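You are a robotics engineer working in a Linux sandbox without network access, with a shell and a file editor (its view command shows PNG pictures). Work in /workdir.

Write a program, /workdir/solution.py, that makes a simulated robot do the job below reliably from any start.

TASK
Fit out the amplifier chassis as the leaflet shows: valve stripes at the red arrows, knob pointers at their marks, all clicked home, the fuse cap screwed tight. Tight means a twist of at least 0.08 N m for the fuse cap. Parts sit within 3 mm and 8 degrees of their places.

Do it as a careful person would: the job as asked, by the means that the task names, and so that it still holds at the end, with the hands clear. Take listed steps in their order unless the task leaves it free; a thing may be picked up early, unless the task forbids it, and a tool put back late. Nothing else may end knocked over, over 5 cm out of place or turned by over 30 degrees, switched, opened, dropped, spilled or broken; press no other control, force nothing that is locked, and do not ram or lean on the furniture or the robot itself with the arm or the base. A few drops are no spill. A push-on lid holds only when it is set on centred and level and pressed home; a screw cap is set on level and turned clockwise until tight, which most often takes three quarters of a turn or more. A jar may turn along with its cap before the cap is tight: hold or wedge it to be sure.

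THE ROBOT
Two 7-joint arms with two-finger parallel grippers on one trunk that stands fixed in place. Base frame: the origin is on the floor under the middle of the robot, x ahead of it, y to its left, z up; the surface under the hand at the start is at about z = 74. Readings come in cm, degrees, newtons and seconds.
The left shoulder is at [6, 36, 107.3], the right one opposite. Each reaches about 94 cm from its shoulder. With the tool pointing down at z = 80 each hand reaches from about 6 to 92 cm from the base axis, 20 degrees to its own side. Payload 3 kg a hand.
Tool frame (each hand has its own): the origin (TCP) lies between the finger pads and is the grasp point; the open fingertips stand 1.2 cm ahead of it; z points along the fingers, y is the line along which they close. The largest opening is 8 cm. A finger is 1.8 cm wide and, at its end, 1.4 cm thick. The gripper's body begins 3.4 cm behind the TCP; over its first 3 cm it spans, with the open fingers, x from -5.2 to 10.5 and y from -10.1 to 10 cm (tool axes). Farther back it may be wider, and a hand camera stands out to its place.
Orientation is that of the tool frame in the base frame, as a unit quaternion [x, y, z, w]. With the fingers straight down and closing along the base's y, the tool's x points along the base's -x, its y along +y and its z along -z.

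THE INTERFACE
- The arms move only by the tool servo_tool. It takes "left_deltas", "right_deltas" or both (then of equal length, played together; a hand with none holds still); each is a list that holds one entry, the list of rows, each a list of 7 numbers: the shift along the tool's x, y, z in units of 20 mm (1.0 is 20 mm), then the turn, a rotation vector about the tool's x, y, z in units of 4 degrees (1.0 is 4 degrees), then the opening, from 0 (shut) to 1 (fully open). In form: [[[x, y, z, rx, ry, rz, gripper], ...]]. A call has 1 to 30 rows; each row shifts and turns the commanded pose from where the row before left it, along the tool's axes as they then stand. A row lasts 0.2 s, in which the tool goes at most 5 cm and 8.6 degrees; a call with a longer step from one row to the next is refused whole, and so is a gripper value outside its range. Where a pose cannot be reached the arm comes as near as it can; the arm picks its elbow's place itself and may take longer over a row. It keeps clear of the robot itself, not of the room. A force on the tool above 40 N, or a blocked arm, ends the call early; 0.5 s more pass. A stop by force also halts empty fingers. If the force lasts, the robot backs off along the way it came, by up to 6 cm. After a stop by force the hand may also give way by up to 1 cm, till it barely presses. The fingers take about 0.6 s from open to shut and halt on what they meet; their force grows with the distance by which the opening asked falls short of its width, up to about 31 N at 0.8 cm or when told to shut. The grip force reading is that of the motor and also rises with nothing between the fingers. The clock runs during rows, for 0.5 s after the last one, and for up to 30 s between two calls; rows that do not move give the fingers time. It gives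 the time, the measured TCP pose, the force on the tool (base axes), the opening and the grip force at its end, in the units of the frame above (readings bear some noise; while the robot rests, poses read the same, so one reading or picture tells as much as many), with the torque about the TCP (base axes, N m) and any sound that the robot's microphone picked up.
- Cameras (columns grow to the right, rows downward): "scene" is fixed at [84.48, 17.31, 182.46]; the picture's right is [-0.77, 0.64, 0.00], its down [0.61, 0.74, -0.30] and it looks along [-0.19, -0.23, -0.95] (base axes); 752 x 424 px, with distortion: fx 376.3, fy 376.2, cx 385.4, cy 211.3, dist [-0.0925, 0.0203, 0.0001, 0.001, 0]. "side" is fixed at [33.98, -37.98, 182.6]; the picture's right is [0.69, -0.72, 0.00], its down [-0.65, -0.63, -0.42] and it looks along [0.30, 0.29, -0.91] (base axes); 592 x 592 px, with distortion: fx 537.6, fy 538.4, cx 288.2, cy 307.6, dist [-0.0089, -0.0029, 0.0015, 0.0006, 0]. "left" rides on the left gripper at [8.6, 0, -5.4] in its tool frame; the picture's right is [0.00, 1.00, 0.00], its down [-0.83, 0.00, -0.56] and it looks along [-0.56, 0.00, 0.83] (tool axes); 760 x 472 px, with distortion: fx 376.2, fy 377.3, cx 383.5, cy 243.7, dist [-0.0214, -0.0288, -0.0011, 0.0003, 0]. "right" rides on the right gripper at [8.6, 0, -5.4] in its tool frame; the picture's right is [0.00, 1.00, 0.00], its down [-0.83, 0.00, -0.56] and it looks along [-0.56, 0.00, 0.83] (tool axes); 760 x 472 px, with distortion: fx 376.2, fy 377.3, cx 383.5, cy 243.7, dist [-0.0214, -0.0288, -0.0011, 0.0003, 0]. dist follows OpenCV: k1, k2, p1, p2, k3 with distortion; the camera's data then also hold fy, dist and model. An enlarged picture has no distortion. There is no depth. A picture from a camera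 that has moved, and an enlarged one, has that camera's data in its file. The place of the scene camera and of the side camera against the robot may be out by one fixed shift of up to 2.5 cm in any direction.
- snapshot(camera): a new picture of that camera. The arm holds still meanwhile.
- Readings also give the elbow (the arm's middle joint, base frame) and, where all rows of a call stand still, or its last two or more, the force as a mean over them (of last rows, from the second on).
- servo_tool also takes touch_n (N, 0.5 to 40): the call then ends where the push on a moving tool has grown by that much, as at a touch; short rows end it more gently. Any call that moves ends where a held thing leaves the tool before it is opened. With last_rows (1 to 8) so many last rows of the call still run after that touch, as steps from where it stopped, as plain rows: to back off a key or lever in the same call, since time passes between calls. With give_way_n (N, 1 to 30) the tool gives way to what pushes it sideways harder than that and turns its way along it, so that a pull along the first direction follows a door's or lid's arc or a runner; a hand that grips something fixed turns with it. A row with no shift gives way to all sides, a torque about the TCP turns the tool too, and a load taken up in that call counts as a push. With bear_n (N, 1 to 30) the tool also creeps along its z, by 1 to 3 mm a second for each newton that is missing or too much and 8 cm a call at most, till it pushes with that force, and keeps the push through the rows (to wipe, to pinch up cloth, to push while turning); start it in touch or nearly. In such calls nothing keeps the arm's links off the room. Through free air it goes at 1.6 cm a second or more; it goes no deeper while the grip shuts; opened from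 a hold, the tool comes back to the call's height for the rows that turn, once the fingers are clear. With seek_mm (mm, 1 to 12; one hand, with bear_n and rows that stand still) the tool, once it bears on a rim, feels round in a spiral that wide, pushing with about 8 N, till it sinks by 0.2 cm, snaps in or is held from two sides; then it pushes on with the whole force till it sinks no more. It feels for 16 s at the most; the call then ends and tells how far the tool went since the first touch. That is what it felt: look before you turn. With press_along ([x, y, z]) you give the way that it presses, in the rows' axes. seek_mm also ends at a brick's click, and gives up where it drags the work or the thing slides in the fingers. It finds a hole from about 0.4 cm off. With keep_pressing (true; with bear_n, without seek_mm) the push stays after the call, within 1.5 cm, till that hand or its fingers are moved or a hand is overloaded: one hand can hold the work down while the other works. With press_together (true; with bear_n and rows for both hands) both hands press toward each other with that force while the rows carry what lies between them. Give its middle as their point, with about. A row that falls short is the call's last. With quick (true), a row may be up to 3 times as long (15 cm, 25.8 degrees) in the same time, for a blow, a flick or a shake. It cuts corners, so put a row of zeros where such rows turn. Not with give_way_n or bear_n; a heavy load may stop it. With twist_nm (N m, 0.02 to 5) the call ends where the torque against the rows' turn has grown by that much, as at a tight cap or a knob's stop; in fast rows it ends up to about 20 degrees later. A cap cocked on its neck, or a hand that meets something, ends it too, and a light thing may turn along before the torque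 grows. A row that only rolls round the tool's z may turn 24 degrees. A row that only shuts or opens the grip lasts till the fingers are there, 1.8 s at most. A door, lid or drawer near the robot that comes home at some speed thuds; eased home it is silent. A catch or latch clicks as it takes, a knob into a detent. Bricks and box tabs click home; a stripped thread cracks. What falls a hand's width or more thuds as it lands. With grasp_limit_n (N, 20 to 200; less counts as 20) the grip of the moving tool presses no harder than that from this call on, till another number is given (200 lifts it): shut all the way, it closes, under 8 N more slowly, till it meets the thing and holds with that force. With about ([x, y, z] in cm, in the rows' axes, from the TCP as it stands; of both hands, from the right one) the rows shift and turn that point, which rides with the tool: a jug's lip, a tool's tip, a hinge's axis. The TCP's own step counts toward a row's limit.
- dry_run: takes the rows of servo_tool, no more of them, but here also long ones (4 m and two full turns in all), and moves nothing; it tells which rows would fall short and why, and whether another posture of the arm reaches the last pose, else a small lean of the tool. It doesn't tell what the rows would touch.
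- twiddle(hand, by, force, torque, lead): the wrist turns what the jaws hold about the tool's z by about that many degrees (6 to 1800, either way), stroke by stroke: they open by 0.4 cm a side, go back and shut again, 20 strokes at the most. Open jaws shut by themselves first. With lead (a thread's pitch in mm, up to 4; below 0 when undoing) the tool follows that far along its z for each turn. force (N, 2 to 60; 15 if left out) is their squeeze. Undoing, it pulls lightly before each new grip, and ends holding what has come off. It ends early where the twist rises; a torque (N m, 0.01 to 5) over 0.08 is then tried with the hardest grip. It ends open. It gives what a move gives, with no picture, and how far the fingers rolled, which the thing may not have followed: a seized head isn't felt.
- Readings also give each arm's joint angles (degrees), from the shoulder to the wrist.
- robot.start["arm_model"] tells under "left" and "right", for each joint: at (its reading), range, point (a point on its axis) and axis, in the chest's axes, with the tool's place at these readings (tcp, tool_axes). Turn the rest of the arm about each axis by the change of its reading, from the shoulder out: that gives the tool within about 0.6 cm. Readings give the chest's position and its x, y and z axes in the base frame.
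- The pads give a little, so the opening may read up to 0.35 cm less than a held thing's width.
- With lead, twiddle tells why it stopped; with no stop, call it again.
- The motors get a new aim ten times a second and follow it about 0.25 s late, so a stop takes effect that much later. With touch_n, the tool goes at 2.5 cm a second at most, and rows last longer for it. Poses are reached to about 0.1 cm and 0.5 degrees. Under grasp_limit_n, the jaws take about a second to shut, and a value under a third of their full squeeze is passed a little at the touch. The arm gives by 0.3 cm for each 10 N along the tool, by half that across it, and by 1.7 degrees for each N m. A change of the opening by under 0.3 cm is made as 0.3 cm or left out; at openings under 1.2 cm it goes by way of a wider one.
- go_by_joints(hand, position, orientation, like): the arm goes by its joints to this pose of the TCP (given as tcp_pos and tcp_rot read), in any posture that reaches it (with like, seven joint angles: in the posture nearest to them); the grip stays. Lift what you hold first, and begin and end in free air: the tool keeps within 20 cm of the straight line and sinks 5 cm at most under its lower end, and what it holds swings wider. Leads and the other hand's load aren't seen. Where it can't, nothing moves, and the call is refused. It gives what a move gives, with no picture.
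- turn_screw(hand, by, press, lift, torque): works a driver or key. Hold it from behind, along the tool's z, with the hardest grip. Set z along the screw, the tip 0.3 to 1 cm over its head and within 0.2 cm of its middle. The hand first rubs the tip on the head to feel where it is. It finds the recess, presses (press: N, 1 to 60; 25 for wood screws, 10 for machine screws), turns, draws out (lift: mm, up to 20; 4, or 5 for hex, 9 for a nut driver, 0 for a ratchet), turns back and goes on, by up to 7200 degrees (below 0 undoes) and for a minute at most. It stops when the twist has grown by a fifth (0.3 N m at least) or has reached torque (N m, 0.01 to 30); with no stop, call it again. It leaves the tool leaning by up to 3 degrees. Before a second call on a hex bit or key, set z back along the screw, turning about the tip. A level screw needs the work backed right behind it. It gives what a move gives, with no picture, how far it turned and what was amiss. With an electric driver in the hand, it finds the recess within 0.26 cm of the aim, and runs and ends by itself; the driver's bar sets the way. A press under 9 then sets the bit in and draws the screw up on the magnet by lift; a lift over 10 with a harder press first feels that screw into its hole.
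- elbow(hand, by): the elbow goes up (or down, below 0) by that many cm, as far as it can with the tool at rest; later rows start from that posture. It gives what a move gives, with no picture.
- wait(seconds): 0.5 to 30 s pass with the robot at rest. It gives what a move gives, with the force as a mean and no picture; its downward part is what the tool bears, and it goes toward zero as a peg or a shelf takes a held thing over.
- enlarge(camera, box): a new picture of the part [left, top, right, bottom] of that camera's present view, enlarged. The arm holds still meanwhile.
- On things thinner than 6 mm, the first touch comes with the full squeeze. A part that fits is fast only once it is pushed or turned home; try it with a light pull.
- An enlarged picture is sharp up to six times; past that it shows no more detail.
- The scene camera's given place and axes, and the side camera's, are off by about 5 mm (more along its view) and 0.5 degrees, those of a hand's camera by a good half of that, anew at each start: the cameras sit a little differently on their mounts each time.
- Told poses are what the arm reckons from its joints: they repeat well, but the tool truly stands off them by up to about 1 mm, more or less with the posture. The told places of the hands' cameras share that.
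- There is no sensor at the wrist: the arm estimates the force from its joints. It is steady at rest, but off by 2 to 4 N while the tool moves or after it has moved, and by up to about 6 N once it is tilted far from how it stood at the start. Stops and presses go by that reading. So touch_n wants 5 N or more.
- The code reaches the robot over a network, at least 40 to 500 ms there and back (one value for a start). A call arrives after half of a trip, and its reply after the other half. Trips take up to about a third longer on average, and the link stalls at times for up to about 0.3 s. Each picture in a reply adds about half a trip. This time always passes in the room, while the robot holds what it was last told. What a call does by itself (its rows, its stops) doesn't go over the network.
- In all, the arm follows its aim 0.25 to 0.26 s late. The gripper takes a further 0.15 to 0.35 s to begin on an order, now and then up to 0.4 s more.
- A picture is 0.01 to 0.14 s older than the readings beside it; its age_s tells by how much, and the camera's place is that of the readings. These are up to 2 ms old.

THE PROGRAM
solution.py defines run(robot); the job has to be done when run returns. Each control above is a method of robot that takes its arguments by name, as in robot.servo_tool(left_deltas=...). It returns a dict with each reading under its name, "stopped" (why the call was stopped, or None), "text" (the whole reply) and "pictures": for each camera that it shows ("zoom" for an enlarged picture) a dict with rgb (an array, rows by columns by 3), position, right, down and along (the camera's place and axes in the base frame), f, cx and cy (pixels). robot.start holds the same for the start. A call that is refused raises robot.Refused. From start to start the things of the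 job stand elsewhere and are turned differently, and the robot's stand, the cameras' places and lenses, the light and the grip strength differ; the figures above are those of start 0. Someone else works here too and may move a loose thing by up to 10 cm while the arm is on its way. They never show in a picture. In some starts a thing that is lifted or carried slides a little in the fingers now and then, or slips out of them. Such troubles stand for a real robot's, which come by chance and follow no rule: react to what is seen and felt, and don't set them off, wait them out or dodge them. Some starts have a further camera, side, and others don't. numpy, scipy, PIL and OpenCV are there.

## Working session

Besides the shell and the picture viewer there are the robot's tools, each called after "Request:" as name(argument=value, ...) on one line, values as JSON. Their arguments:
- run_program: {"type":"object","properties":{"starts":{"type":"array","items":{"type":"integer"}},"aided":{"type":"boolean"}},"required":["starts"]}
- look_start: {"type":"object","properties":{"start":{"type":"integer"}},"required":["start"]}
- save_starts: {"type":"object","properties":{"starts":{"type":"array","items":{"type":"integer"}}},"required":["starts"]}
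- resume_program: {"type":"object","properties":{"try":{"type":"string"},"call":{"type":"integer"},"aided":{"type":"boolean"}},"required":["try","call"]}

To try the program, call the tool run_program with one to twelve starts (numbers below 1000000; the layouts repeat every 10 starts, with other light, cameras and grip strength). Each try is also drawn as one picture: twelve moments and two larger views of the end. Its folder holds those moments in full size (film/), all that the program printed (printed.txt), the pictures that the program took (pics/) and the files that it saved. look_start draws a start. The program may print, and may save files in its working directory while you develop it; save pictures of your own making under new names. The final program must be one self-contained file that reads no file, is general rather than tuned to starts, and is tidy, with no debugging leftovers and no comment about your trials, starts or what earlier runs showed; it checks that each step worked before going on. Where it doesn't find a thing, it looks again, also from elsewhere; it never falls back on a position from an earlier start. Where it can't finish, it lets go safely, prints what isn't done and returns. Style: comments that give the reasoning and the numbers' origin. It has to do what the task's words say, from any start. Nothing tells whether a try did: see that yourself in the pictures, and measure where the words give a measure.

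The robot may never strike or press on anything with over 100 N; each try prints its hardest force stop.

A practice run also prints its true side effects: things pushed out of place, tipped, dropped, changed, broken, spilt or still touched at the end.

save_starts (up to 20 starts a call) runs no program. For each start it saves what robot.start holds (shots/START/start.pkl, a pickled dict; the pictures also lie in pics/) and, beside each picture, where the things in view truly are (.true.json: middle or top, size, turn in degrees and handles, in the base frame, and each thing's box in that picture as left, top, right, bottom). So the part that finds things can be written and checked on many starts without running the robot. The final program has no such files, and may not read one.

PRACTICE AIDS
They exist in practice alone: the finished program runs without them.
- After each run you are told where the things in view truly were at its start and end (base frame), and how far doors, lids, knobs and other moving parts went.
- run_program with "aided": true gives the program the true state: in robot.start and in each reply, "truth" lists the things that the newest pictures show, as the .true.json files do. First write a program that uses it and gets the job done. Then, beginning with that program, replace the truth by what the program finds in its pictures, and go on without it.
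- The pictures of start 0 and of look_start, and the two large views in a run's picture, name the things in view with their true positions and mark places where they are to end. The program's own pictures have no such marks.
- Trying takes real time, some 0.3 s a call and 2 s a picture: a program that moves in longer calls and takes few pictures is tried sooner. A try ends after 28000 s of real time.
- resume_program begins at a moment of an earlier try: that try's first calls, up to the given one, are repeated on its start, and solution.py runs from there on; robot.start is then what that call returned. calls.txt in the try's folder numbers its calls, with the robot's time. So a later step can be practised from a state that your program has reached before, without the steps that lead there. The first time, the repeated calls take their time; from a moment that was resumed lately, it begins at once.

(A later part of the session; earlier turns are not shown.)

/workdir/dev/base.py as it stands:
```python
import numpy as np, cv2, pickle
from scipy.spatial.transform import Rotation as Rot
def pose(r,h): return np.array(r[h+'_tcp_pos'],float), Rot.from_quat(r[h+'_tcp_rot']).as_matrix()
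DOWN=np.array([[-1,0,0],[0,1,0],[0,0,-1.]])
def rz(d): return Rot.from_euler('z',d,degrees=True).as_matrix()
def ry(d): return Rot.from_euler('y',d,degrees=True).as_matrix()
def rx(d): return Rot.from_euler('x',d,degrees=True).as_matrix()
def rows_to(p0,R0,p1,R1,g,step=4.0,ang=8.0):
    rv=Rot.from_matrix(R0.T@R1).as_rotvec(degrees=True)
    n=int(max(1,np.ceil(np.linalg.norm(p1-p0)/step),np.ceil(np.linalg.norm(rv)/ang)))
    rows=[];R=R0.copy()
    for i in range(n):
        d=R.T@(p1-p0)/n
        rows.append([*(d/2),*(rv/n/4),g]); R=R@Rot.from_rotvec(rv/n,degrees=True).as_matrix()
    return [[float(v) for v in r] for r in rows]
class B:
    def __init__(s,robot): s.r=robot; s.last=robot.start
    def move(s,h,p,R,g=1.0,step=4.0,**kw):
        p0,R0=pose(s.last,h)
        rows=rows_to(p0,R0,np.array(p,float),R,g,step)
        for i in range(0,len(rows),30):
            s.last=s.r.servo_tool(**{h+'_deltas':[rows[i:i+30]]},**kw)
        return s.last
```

View /workdir/pics/leaf.png

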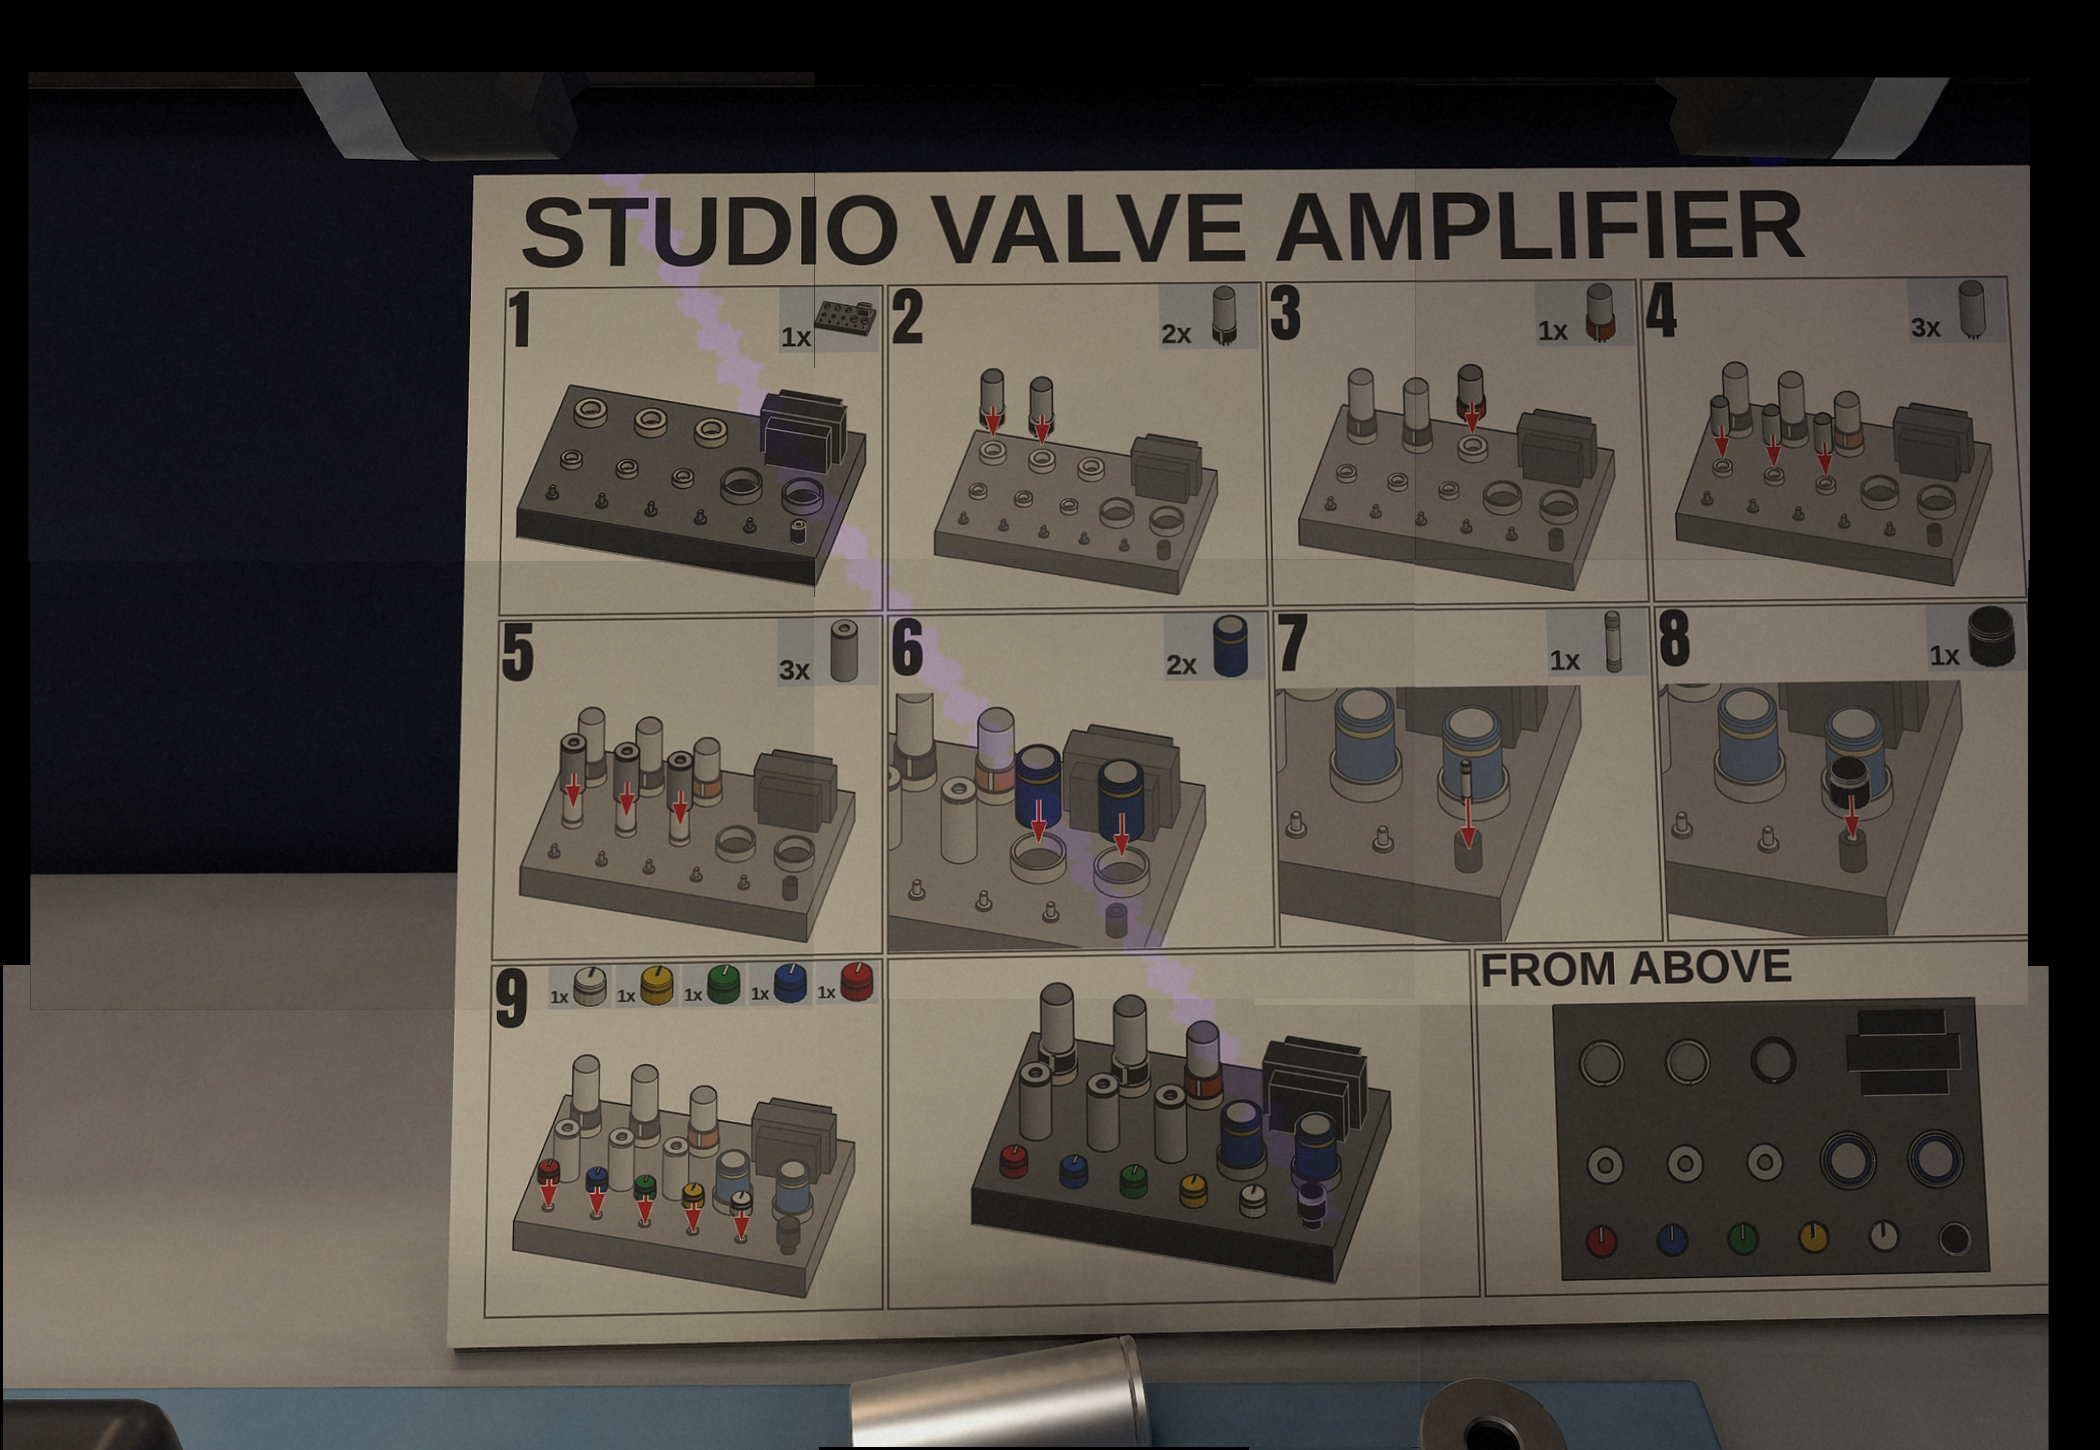

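```bash
cd /workdir; cat >> dev/base.py <<'E'
def proj(p,X):
    X=np.atleast_2d(np.array(X,float))-np.array(p['position'])
    Rm=np.array([p['right'],p['down'],p['along']]); c=X@Rm.T
    x=c[:,0]/c[:,2];y=c[:,1]/c[:,2]
    if 'dist' in p:
        k1,k2,p1,p2,k3=p['dist'];r2=x*x+y*y;g=1+k1*r2+k2*r2*r2+k3*r2**3
        x,y=x*g+2*p1*x*y+p2*(r2+2*x*x),y*g+p1*(r2+2*y*y)+2*p2*x*y
    return np.c_[p['f']*x+p['cx'],p.get('fy',p['f'])*y+p['cy']]
def campic(b,h):
    p,R=pose(b.last,h); q=dict(b.r.start['pictures'][h])
    p0,R0=pose(b.r.start,h); T=R@R0.T
    q['position']=p+T@(np.array(q['position'])-p0)
    for k in('right','down','along'): q[k]=T@np.array(q[k])
    return q
def zoom(b,h,X,z=4):
    u,v=proj(campic(b,h),X)[0]; w=760/z/2; hh=472/z/2
    u=np.clip(u,w,760-w);v=np.clip(v,hh,472-hh)
    return b.r.enlarge(camera=h,box=[int(u-w),int(v-hh),int(u+w),int(v+hh)])['pictures']['zoom']
def look(b,h,X,d=20,yaw=0,tilt=0,g=1.0):
    # camera axis through X at distance d
    R=rz(yaw)@ry(tilt)@DOWN
    ax=R@np.array([-0.56,0,0.83]); cam=np.array(X)-d*ax
    p=cam-R@np.array([8.6,0,-5.4]); return b.move(h,p,R,g)
E
cat > solution.py <<'E'
exec(open('/workdir/dev/base.py').read())
def run(robot):
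    b=B(robot)
    look(b,'right',[71.5,-1,78],34,0,25)
    robot.snapshot(camera='right')
    for X in ([77,10,78],[77,-3,78],[70,10,78],[70,-9,78],[64,10,78],[64,-10,78]):
        zoom(b,'right',X,3)
    look(b,'right',[71.5,-1,78],28,0,0)
    for X in ([77,10,78],[70,10,78],[70,-9,78],[64,10,78],[64,-12,78]):
        zoom(b,'right',X,4.5)
    b.move('right',[55,-25,105],DOWN)
    look(b,'left',[75,28,78],28,0,0)
    robot.snapshot(camera='left')
    for X in ([80,32,79],[71,32,78],[71.8,21.6,77.5],[62.7,24.9,75.8],[80,22,77]):
        zoom(b,'left',X,3.2)
E
```

```text
(no output)
```

Request:
run_program(starts=[2], aided=true)

```text
start 2: the program ran to its end; ended at 16 s after 22 calls; force stops 0; side effects: none; picture: runs/004_start2/film.png
truly, at the start (base frame, cm): amplifier chassis middle [71.5, -1.0, 80.1], turned -90.0 degrees; glass fuse middle [71.0, -40.0, 76.4], turned -90.0 degrees; small valve middle [71.0, 36.0, 78.1], turned -90.0 degrees; screening can middle [75.6, -28.9, 76.2], turned 172.0 degrees; small valve middle [71.0, 29.0, 78.1], turned -90.0 degrees; screening can middle [85.4, -28.3, 76.2], turned 10.0 degrees; small valve middle [62.7, 24.9, 75.8], turned 131.0 degrees; screening can middle [81.5, -38.0, 78.0], turned -90.0 degrees; output valve middle [80.0, 29.0, 79.7], turned -65.0 degrees; output valve middle [71.8, 21.6, 77.5], turned 107.0 degrees; rectifier valve middle [80.0, 36.0, 78.9], turned -55.0 degrees; filter capacitor middle [52.3, -21.1, 75.7], turned 121.0 degrees; filter capacitor middle [66.6, -21.2, 76.6], turned 93.0 degrees; red pointer knob middle [53.3, -33.5, 75.1], turned 96.0 degrees; blue pointer knob middle [56.3, 19.8, 75.7], turned 50.0 degrees; green pointer knob middle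 [60.7, 33.8, 75.7], turned 27.0 degrees
truly, at the end (base frame, cm): amplifier chassis middle [71.5, -1.0, 80.1], turned -90.0 degrees; glass fuse middle [71.0, -40.0, 76.4], turned -90.0 degrees; small valve middle [71.0, 36.0, 78.1], turned -90.0 degrees; screening can middle [75.6, -28.9, 76.2], turned 172.0 degrees; small valve middle [71.0, 29.0, 78.1], turned -90.0 degrees; screening can middle [85.4, -28.3, 76.2], turned 10.0 degrees; small valve middle [62.7, 24.9, 75.8], turned 131.0 degrees; screening can middle [81.5, -38.0, 78.0], turned -90.0 degrees; output valve middle [80.0, 29.0, 79.7], turned -65.0 degrees; output valve middle [71.8, 21.6, 77.5], turned 107.0 degrees; rectifier valve middle [80.0, 36.0, 78.9], turned -55.0 degrees; filter capacitor middle [52.3, -21.1, 75.7], turned 121.0 degrees; filter capacitor middle [66.6, -21.2, 76.6], turned 93.0 degrees; red pointer knob middle [53.3, -33.5, 75.1], turned 96.0 degrees; blue pointer knob middle [56.3, 19.8, 75.7], turned 50.0 degrees; green pointer knob middle [60.7, 33.8, 75.7], turned 27.0 degrees
```

```bash
cd /workdir; cat > dev/mont.py <<'E'
#!/usr/bin/env python3
"""mont.py out cols scale files..."""
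import sys,cv2,numpy as np,os
def mont(ims,cols,labels=None):
    h=max(i.shape[0] for i in ims);w=max(i.shape[1] for i in ims)
    rows=(len(ims)+cols-1)//cols
    out=np.zeros((rows*h,cols*w,3),np.uint8)
    for k,i in enumerate(ims):
        if i.ndim==2: i=cv2.cvtColor(i,cv2.COLOR_GRAY2BGR)
        y,x=k//cols*h,k%cols*w
        out[y:y+i.shape[0],x:x+i.shape[1]]=i
        if labels: cv2.putText(out,labels[k],(x+3,y+14),0,0.45,(0,255,255),1)
    return out
if __name__=='__main__':
    out,cols,sc=sys.argv[1],int(sys.argv[2]),float(sys.argv[3]); fs=sys.argv[4:]
    ims=[cv2.imread(f) for f in fs]
    if sc!=1: ims=[cv2.resize(i,None,fx=sc,fy=sc,interpolation=cv2.INTER_AREA) for i in ims]
    cv2.imwrite(out,mont(ims,cols,[os.path.basename(f)[:-4] for f in fs]))
E
chmod +x dev/mont.py; ls runs/004_start2/pics/*.png | tr '\n' ' '; d=runs/004_start2/pics; dev/mont.py pics/m.png 2 1 $(ls $d/*zoom.png | head -6);  dev/mont.py pics/m2.png 2 1 $d/002_right.png $(ls $d/*zoom.png | sed -n 7,11p); dev/mont.py pics/m3.png 2 1 $(ls $d/*left.png | tail -1) $(ls $d/*zoom.png | sed -n 12,16p)
```

```text
runs/004_start2/pics/000_left.png runs/004_start2/pics/000_right.png runs/004_start2/pics/000_scene.png runs/004_start2/pics/000_side.png runs/004_start2/pics/002_right.png runs/004_start2/pics/003_zoom.png runs/004_start2/pics/004_zoom.png runs/004_start2/pics/005_zoom.png runs/004_start2/pics/006_zoom.png runs/004_start2/pics/007_zoom.png runs/004_start2/pics/008_zoom.png runs/004_start2/pics/011_zoom.png runs/004_start2/pics/012_zoom.png runs/004_start2/pics/013_zoom.png runs/004_start2/pics/014_zoom.png runs/004_start2/pics/015_zoom.png runs/004_start2/pics/019_left.png runs/004_start2/pics/020_zoom.png runs/004_start2/pics/021_zoom.png runs/004_start2/pics/022_zoom.png runs/004_start2/pics/023_zoom.png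 runs/004_start2/pics/024_zoom.png 
```

View /workdir/pics/m.png

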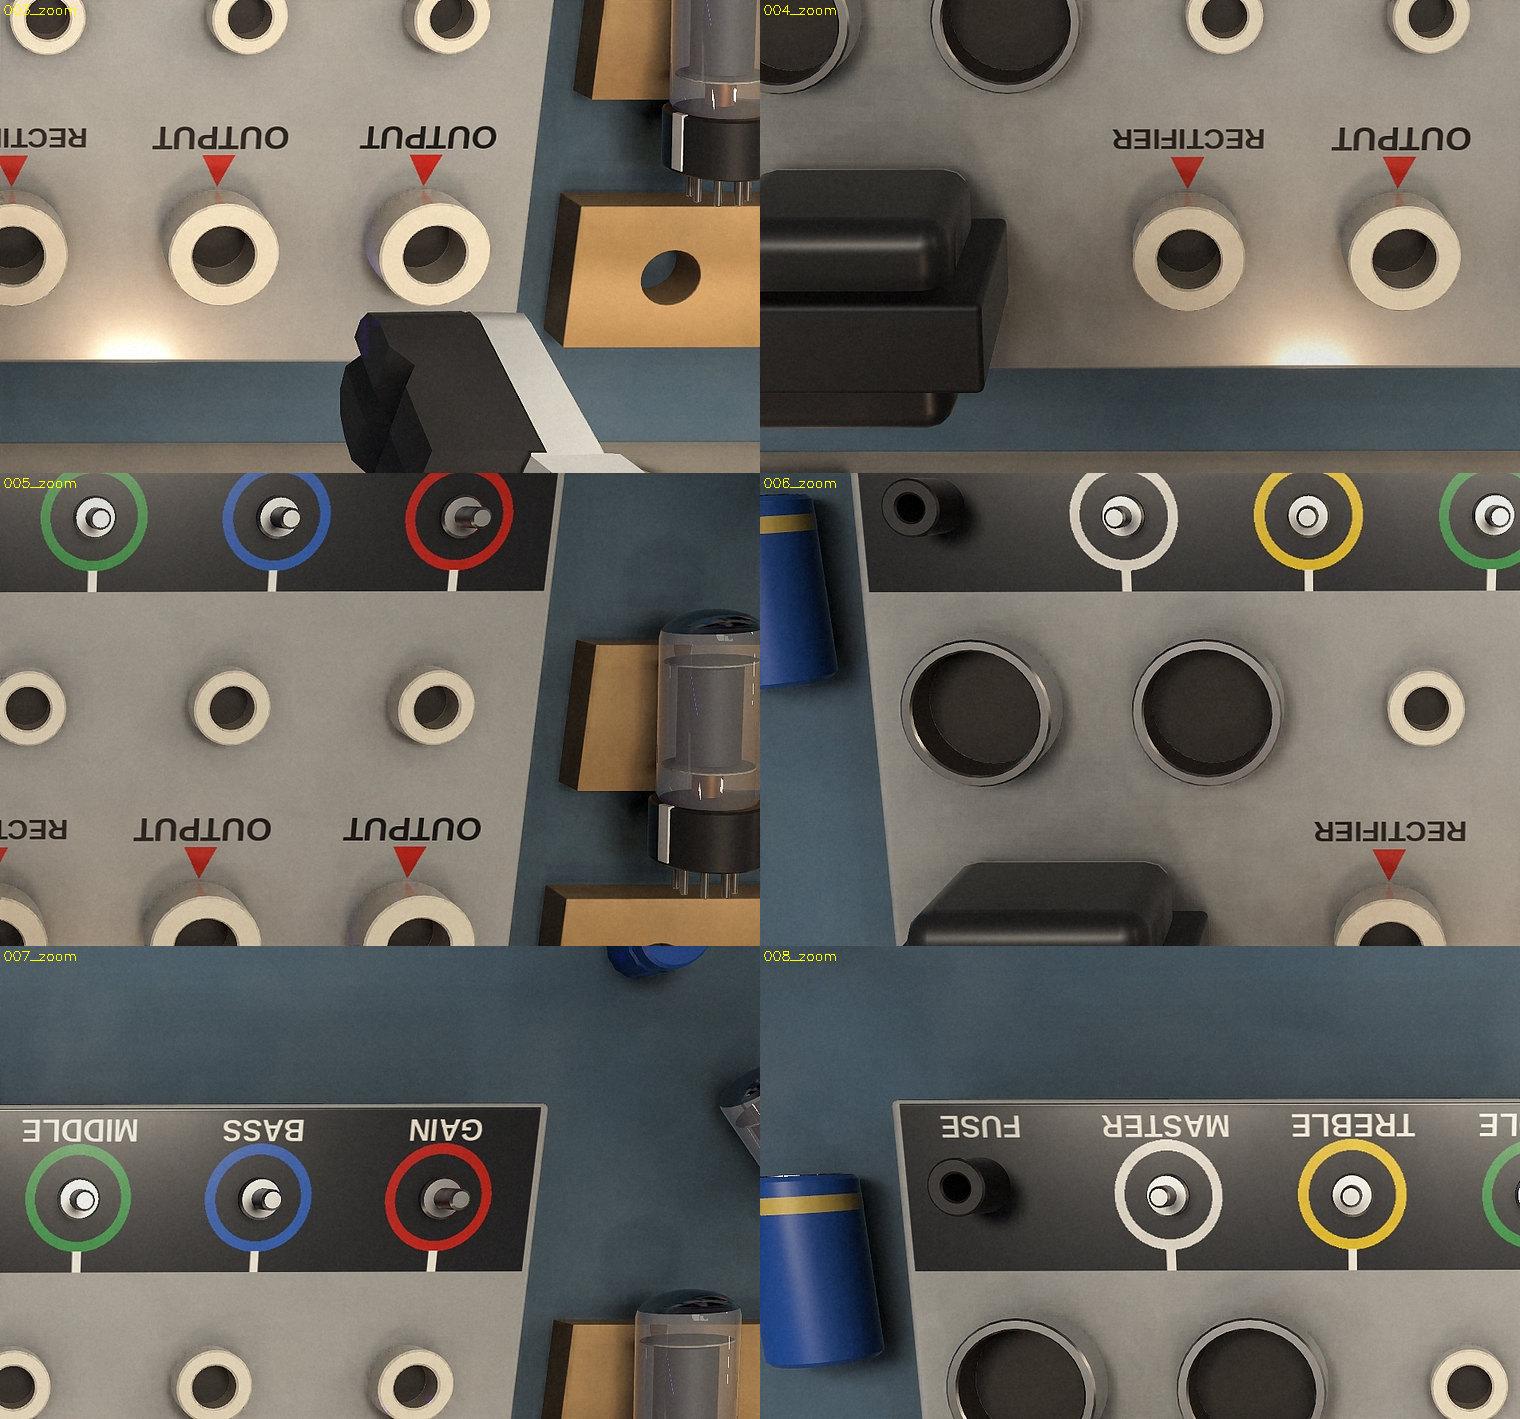

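View /workdir/pics/m2.png

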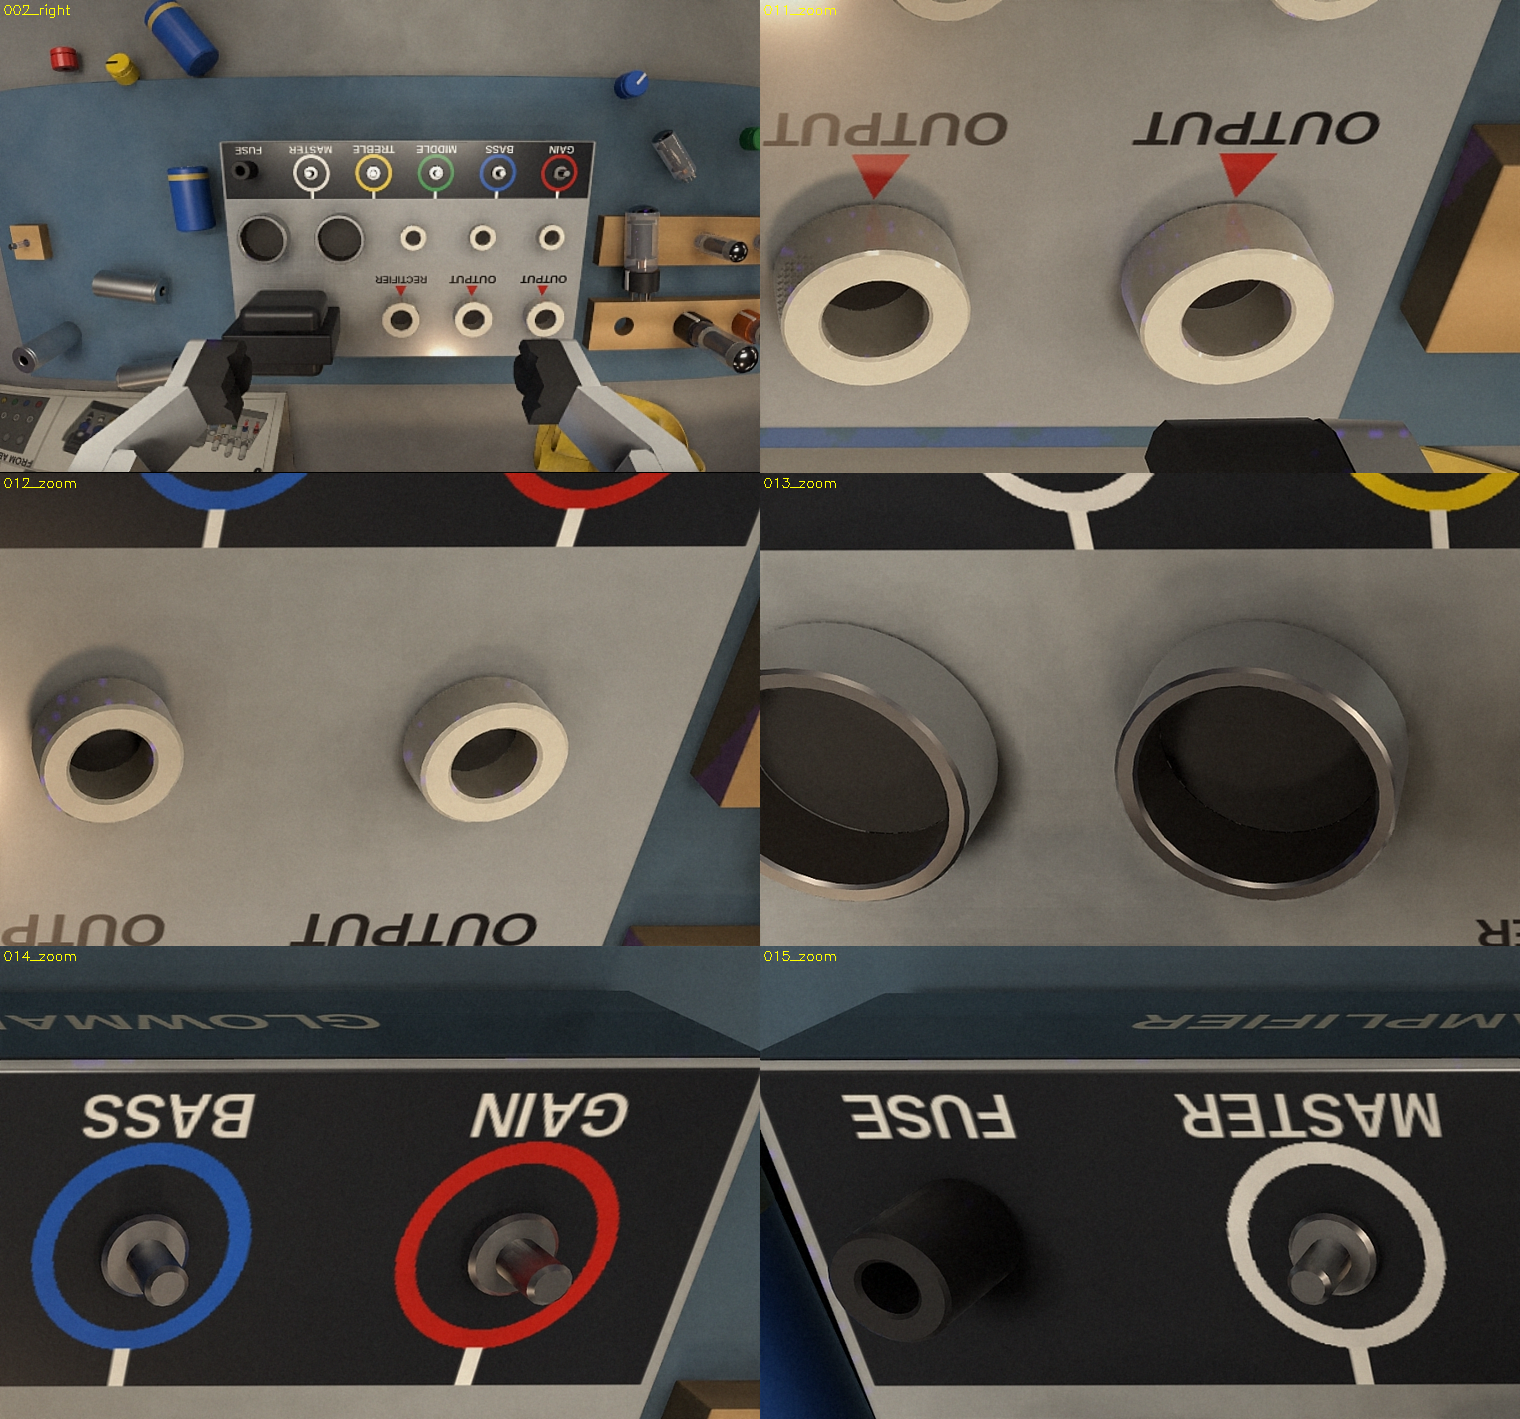

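View /workdir/pics/m3.png

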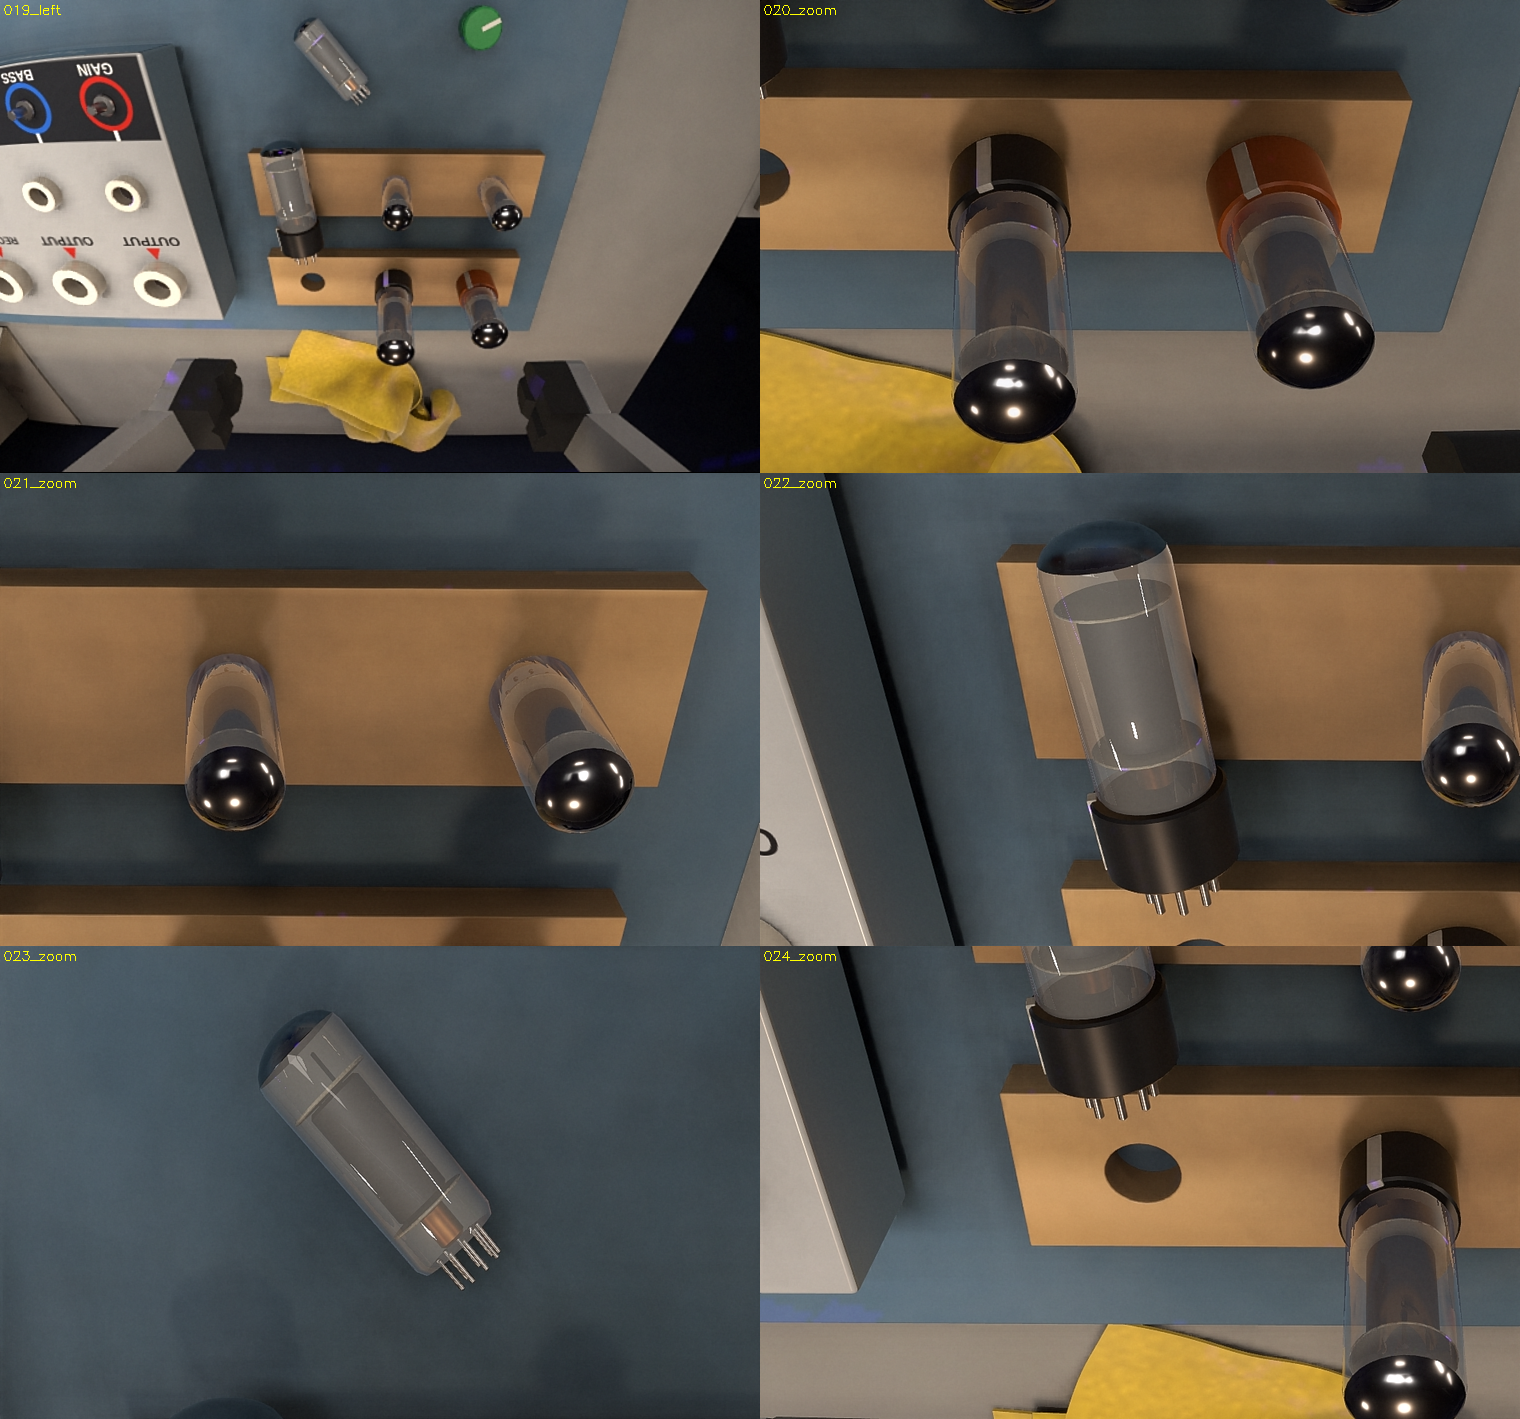

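```bash
cd /workdir; cat > solution.py <<'E'
exec(open('/workdir/dev/base.py').read())
def run(robot):
    b=B(robot)
    look(b,'right',[72,-34,76],28,0,15)
    robot.snapshot(camera='right')
    for X,z in (([71,-40,77],6),([81.5,-38,78],3.5),([75.6,-28.9,76.2],3.5),([66.6,-21.2,76.6],3.5)):
        zoom(b,'right',X,z)
    look(b,'right',[57,-36,75],28,0,15)
    r=robot.snapshot(camera='right')
    for X,z in (([53.3,-33.5,75.1],5),([52.3,-21.1,75.7],3.5),([64,-48,75],3)):
        zoom(b,'right',X,z)
    # right hand shown to the left camera
    b.move('right',[55,-8,105],DOWN,0.4)
    Rl=rx(-90)@DOWN
    look_R=rx(-90)@ry(34)@DOWN
    ax=look_R@np.array([-0.56,0,0.83]); cam=np.array([55,-8,111])-32*ax
    b.move('left',cam-look_R@np.array([8.6,0,-5.4]),look_R)
    robot.snapshot(camera='left')
    zoom(b,'left',[55,-8,107],3)
    b.move('right',[55,-8,105],rz(90)@DOWN,0.4)
    robot.snapshot(camera='left')
    zoom(b,'left',[55,-8,107],3)
    print(b.last['text'])
E
```

```text
(no output)
```

Request:
run_program(starts=[2], aided=true)

```text
start 2: the program ran to its end; ended at 17 s after 18 calls; force stops 0; side effects: none; picture: runs/005_start2/film.png
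truly, at the start (base frame, cm): amplifier chassis middle [71.5, -1.0, 80.1], turned -90.0 degrees; glass fuse middle [71.0, -40.0, 76.4], turned -90.0 degrees; small valve middle [71.0, 36.0, 78.1], turned -90.0 degrees; screening can middle [75.6, -28.9, 76.2], turned 172.0 degrees; small valve middle [71.0, 29.0, 78.1], turned -90.0 degrees; screening can middle [85.4, -28.3, 76.2], turned 10.0 degrees; small valve middle [62.7, 24.9, 75.8], turned 131.0 degrees; screening can middle [81.5, -38.0, 78.0], turned -90.0 degrees; output valve middle [80.0, 29.0, 79.7], turned -65.0 degrees; output valve middle [71.8, 21.6, 77.5], turned 107.0 degrees; rectifier valve middle [80.0, 36.0, 78.9], turned -55.0 degrees; filter capacitor middle [52.3, -21.1, 75.7], turned 121.0 degrees; filter capacitor middle [66.6, -21.2, 76.6], turned 93.0 degrees; red pointer knob middle [53.3, -33.5, 75.1], turned 96.0 degrees; blue pointer knob middle [56.3, 19.8, 75.7], turned 50.0 degrees; green pointer knob middle [60.7, 33.8, 75.7], turned 27.0 degrees
truly, at the end (base frame, cm): amplifier chassis middle [71.5, -1.0, 80.1], turned -90.0 degrees; glass fuse middle [71.0, -40.0, 76.4], turned -90.0 degrees; small valve middle [71.0, 36.0, 78.1], turned -90.0 degrees; screening can middle [75.6, -28.9, 76.2], turned 172.0 degrees; small valve middle [71.0, 29.0, 78.1], turned -90.0 degrees; screening can middle [85.4, -28.3, 76.2], turned 10.0 degrees; small valve middle [62.7, 24.9, 75.8], turned 131.0 degrees; screening can middle [81.5, -38.0, 78.0], turned -90.0 degrees; output valve middle [80.0, 29.0, 79.7], turned -65.0 degrees; output valve middle [71.8, 21.6, 77.5], turned 107.0 degrees; rectifier valve middle [80.0, 36.0, 78.9], turned -55.0 degrees; filter capacitor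 middle [52.3, -21.1, 75.7], turned 121.0 degrees; filter capacitor middle [66.6, -21.2, 76.6], turned 93.0 degrees; red pointer knob middle [53.3, -33.5, 75.1], turned 96.0 degrees; blue pointer knob middle [56.3, 19.8, 75.7], turned 50.0 degrees; green pointer knob middle [60.7, 33.8, 75.7], turned 27.0 degrees
clock: 16.4
left_tcp_pos: [58.98, 14.77, 110.96]
left_tcp_rot: [0.208, 0.676, -0.676, -0.208]
left_ft_force: [-1.3, -0.3, 0.0]
left_moment: [-0.1, 0.04, 0.18]
left_opening: 8.0
left_grip_force: 0.0
left_joint angles: [-2.3, 28.8, 3.2, 95.1, 68.5, 116.7, -38.6]
left_elbow: [28.5, 36.51, 131.0]
right_tcp_pos: [55.03, -8.03, 105.07]
right_tcp_rot: [0.707, -0.707, 0.0, 0.003]
right_ft_force: [-1.0, 0.5, 2.4]
right_moment: [0.15, -0.08, 0.08]
right_opening: 3.15
right_grip_force: 0.0
right_joint angles: [16.8, 4.2, 13.2, 116.4, -1.2, 59.8, -59.5]
right_elbow: [15.39, -31.21, 138.19]
right joints allow a turn about the tool's z of: [170.0, -150.0]
chest position: [-0.01, -0.0, 107.31]
chest axes: [[1.0, 0.0, 0.0], [0.0, 1.0, 0.0], [0.0, 0.0, 1.0]]
```

```bash
cd /workdir; d=$(ls -d runs/* | tail -1); cat $d/printed.txt; ls $d/pics/*.png | tr '\n' ' ';  dev/mont.py pics/m.png 2 1 $(ls $d/pics/*.png | sed -n 5,12p);  dev/mont.py pics/m2.png 2 1 $(ls $d/pics/*.png | sed -n 13,17p)
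```

```text
clock: 16.4
left_tcp_pos: [58.98, 14.77, 110.96]
left_tcp_rot: [0.208, 0.676, -0.676, -0.208]
left_ft_force: [-1.3, -0.3, 0.0]
left_moment: [-0.1, 0.04, 0.18]
left_opening: 8.0
left_grip_force: 0.0
left_joint angles: [-2.3, 28.8, 3.2, 95.1, 68.5, 116.7, -38.6]
left_elbow: [28.5, 36.51, 131.0]
right_tcp_pos: [55.03, -8.03, 105.07]
right_tcp_rot: [0.707, -0.707, 0.0, 0.003]
right_ft_force: [-1.0, 0.5, 2.4]
right_moment: [0.15, -0.08, 0.08]
right_opening: 3.15
right_grip_force: 0.0
right_joint angles: [16.8, 4.2, 13.2, 116.4, -1.2, 59.8, -59.5]
right_elbow: [15.39, -31.21, 138.19]
right joints allow a turn about the tool's z of: [170.0, -150.0]
chest position: [-0.01, -0.0, 107.31]
chest axes: [[1.0, 0.0, 0.0], [0.0, 1.0, 0.0], [0.0, 0.0, 1.0]]
runs/005_start2/pics/000_left.png runs/005_start2/pics/000_right.png runs/005_start2/pics/000_scene.png runs/005_start2/pics/000_side.png runs/005_start2/pics/002_right.png runs/005_start2/pics/003_zoom.png runs/005_start2/pics/004_zoom.png runs/005_start2/pics/005_zoom.png runs/005_start2/pics/006_zoom.png runs/005_start2/pics/009_right.png runs/005_start2/pics/010_zoom.png runs/005_start2/pics/011_zoom.png runs/005_start2/pics/012_zoom.png runs/005_start2/pics/016_left.png runs/005_start2/pics/017_zoom.png runs/005_start2/pics/019_left.png runs/005_start2/pics/020_zoom.png 
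```

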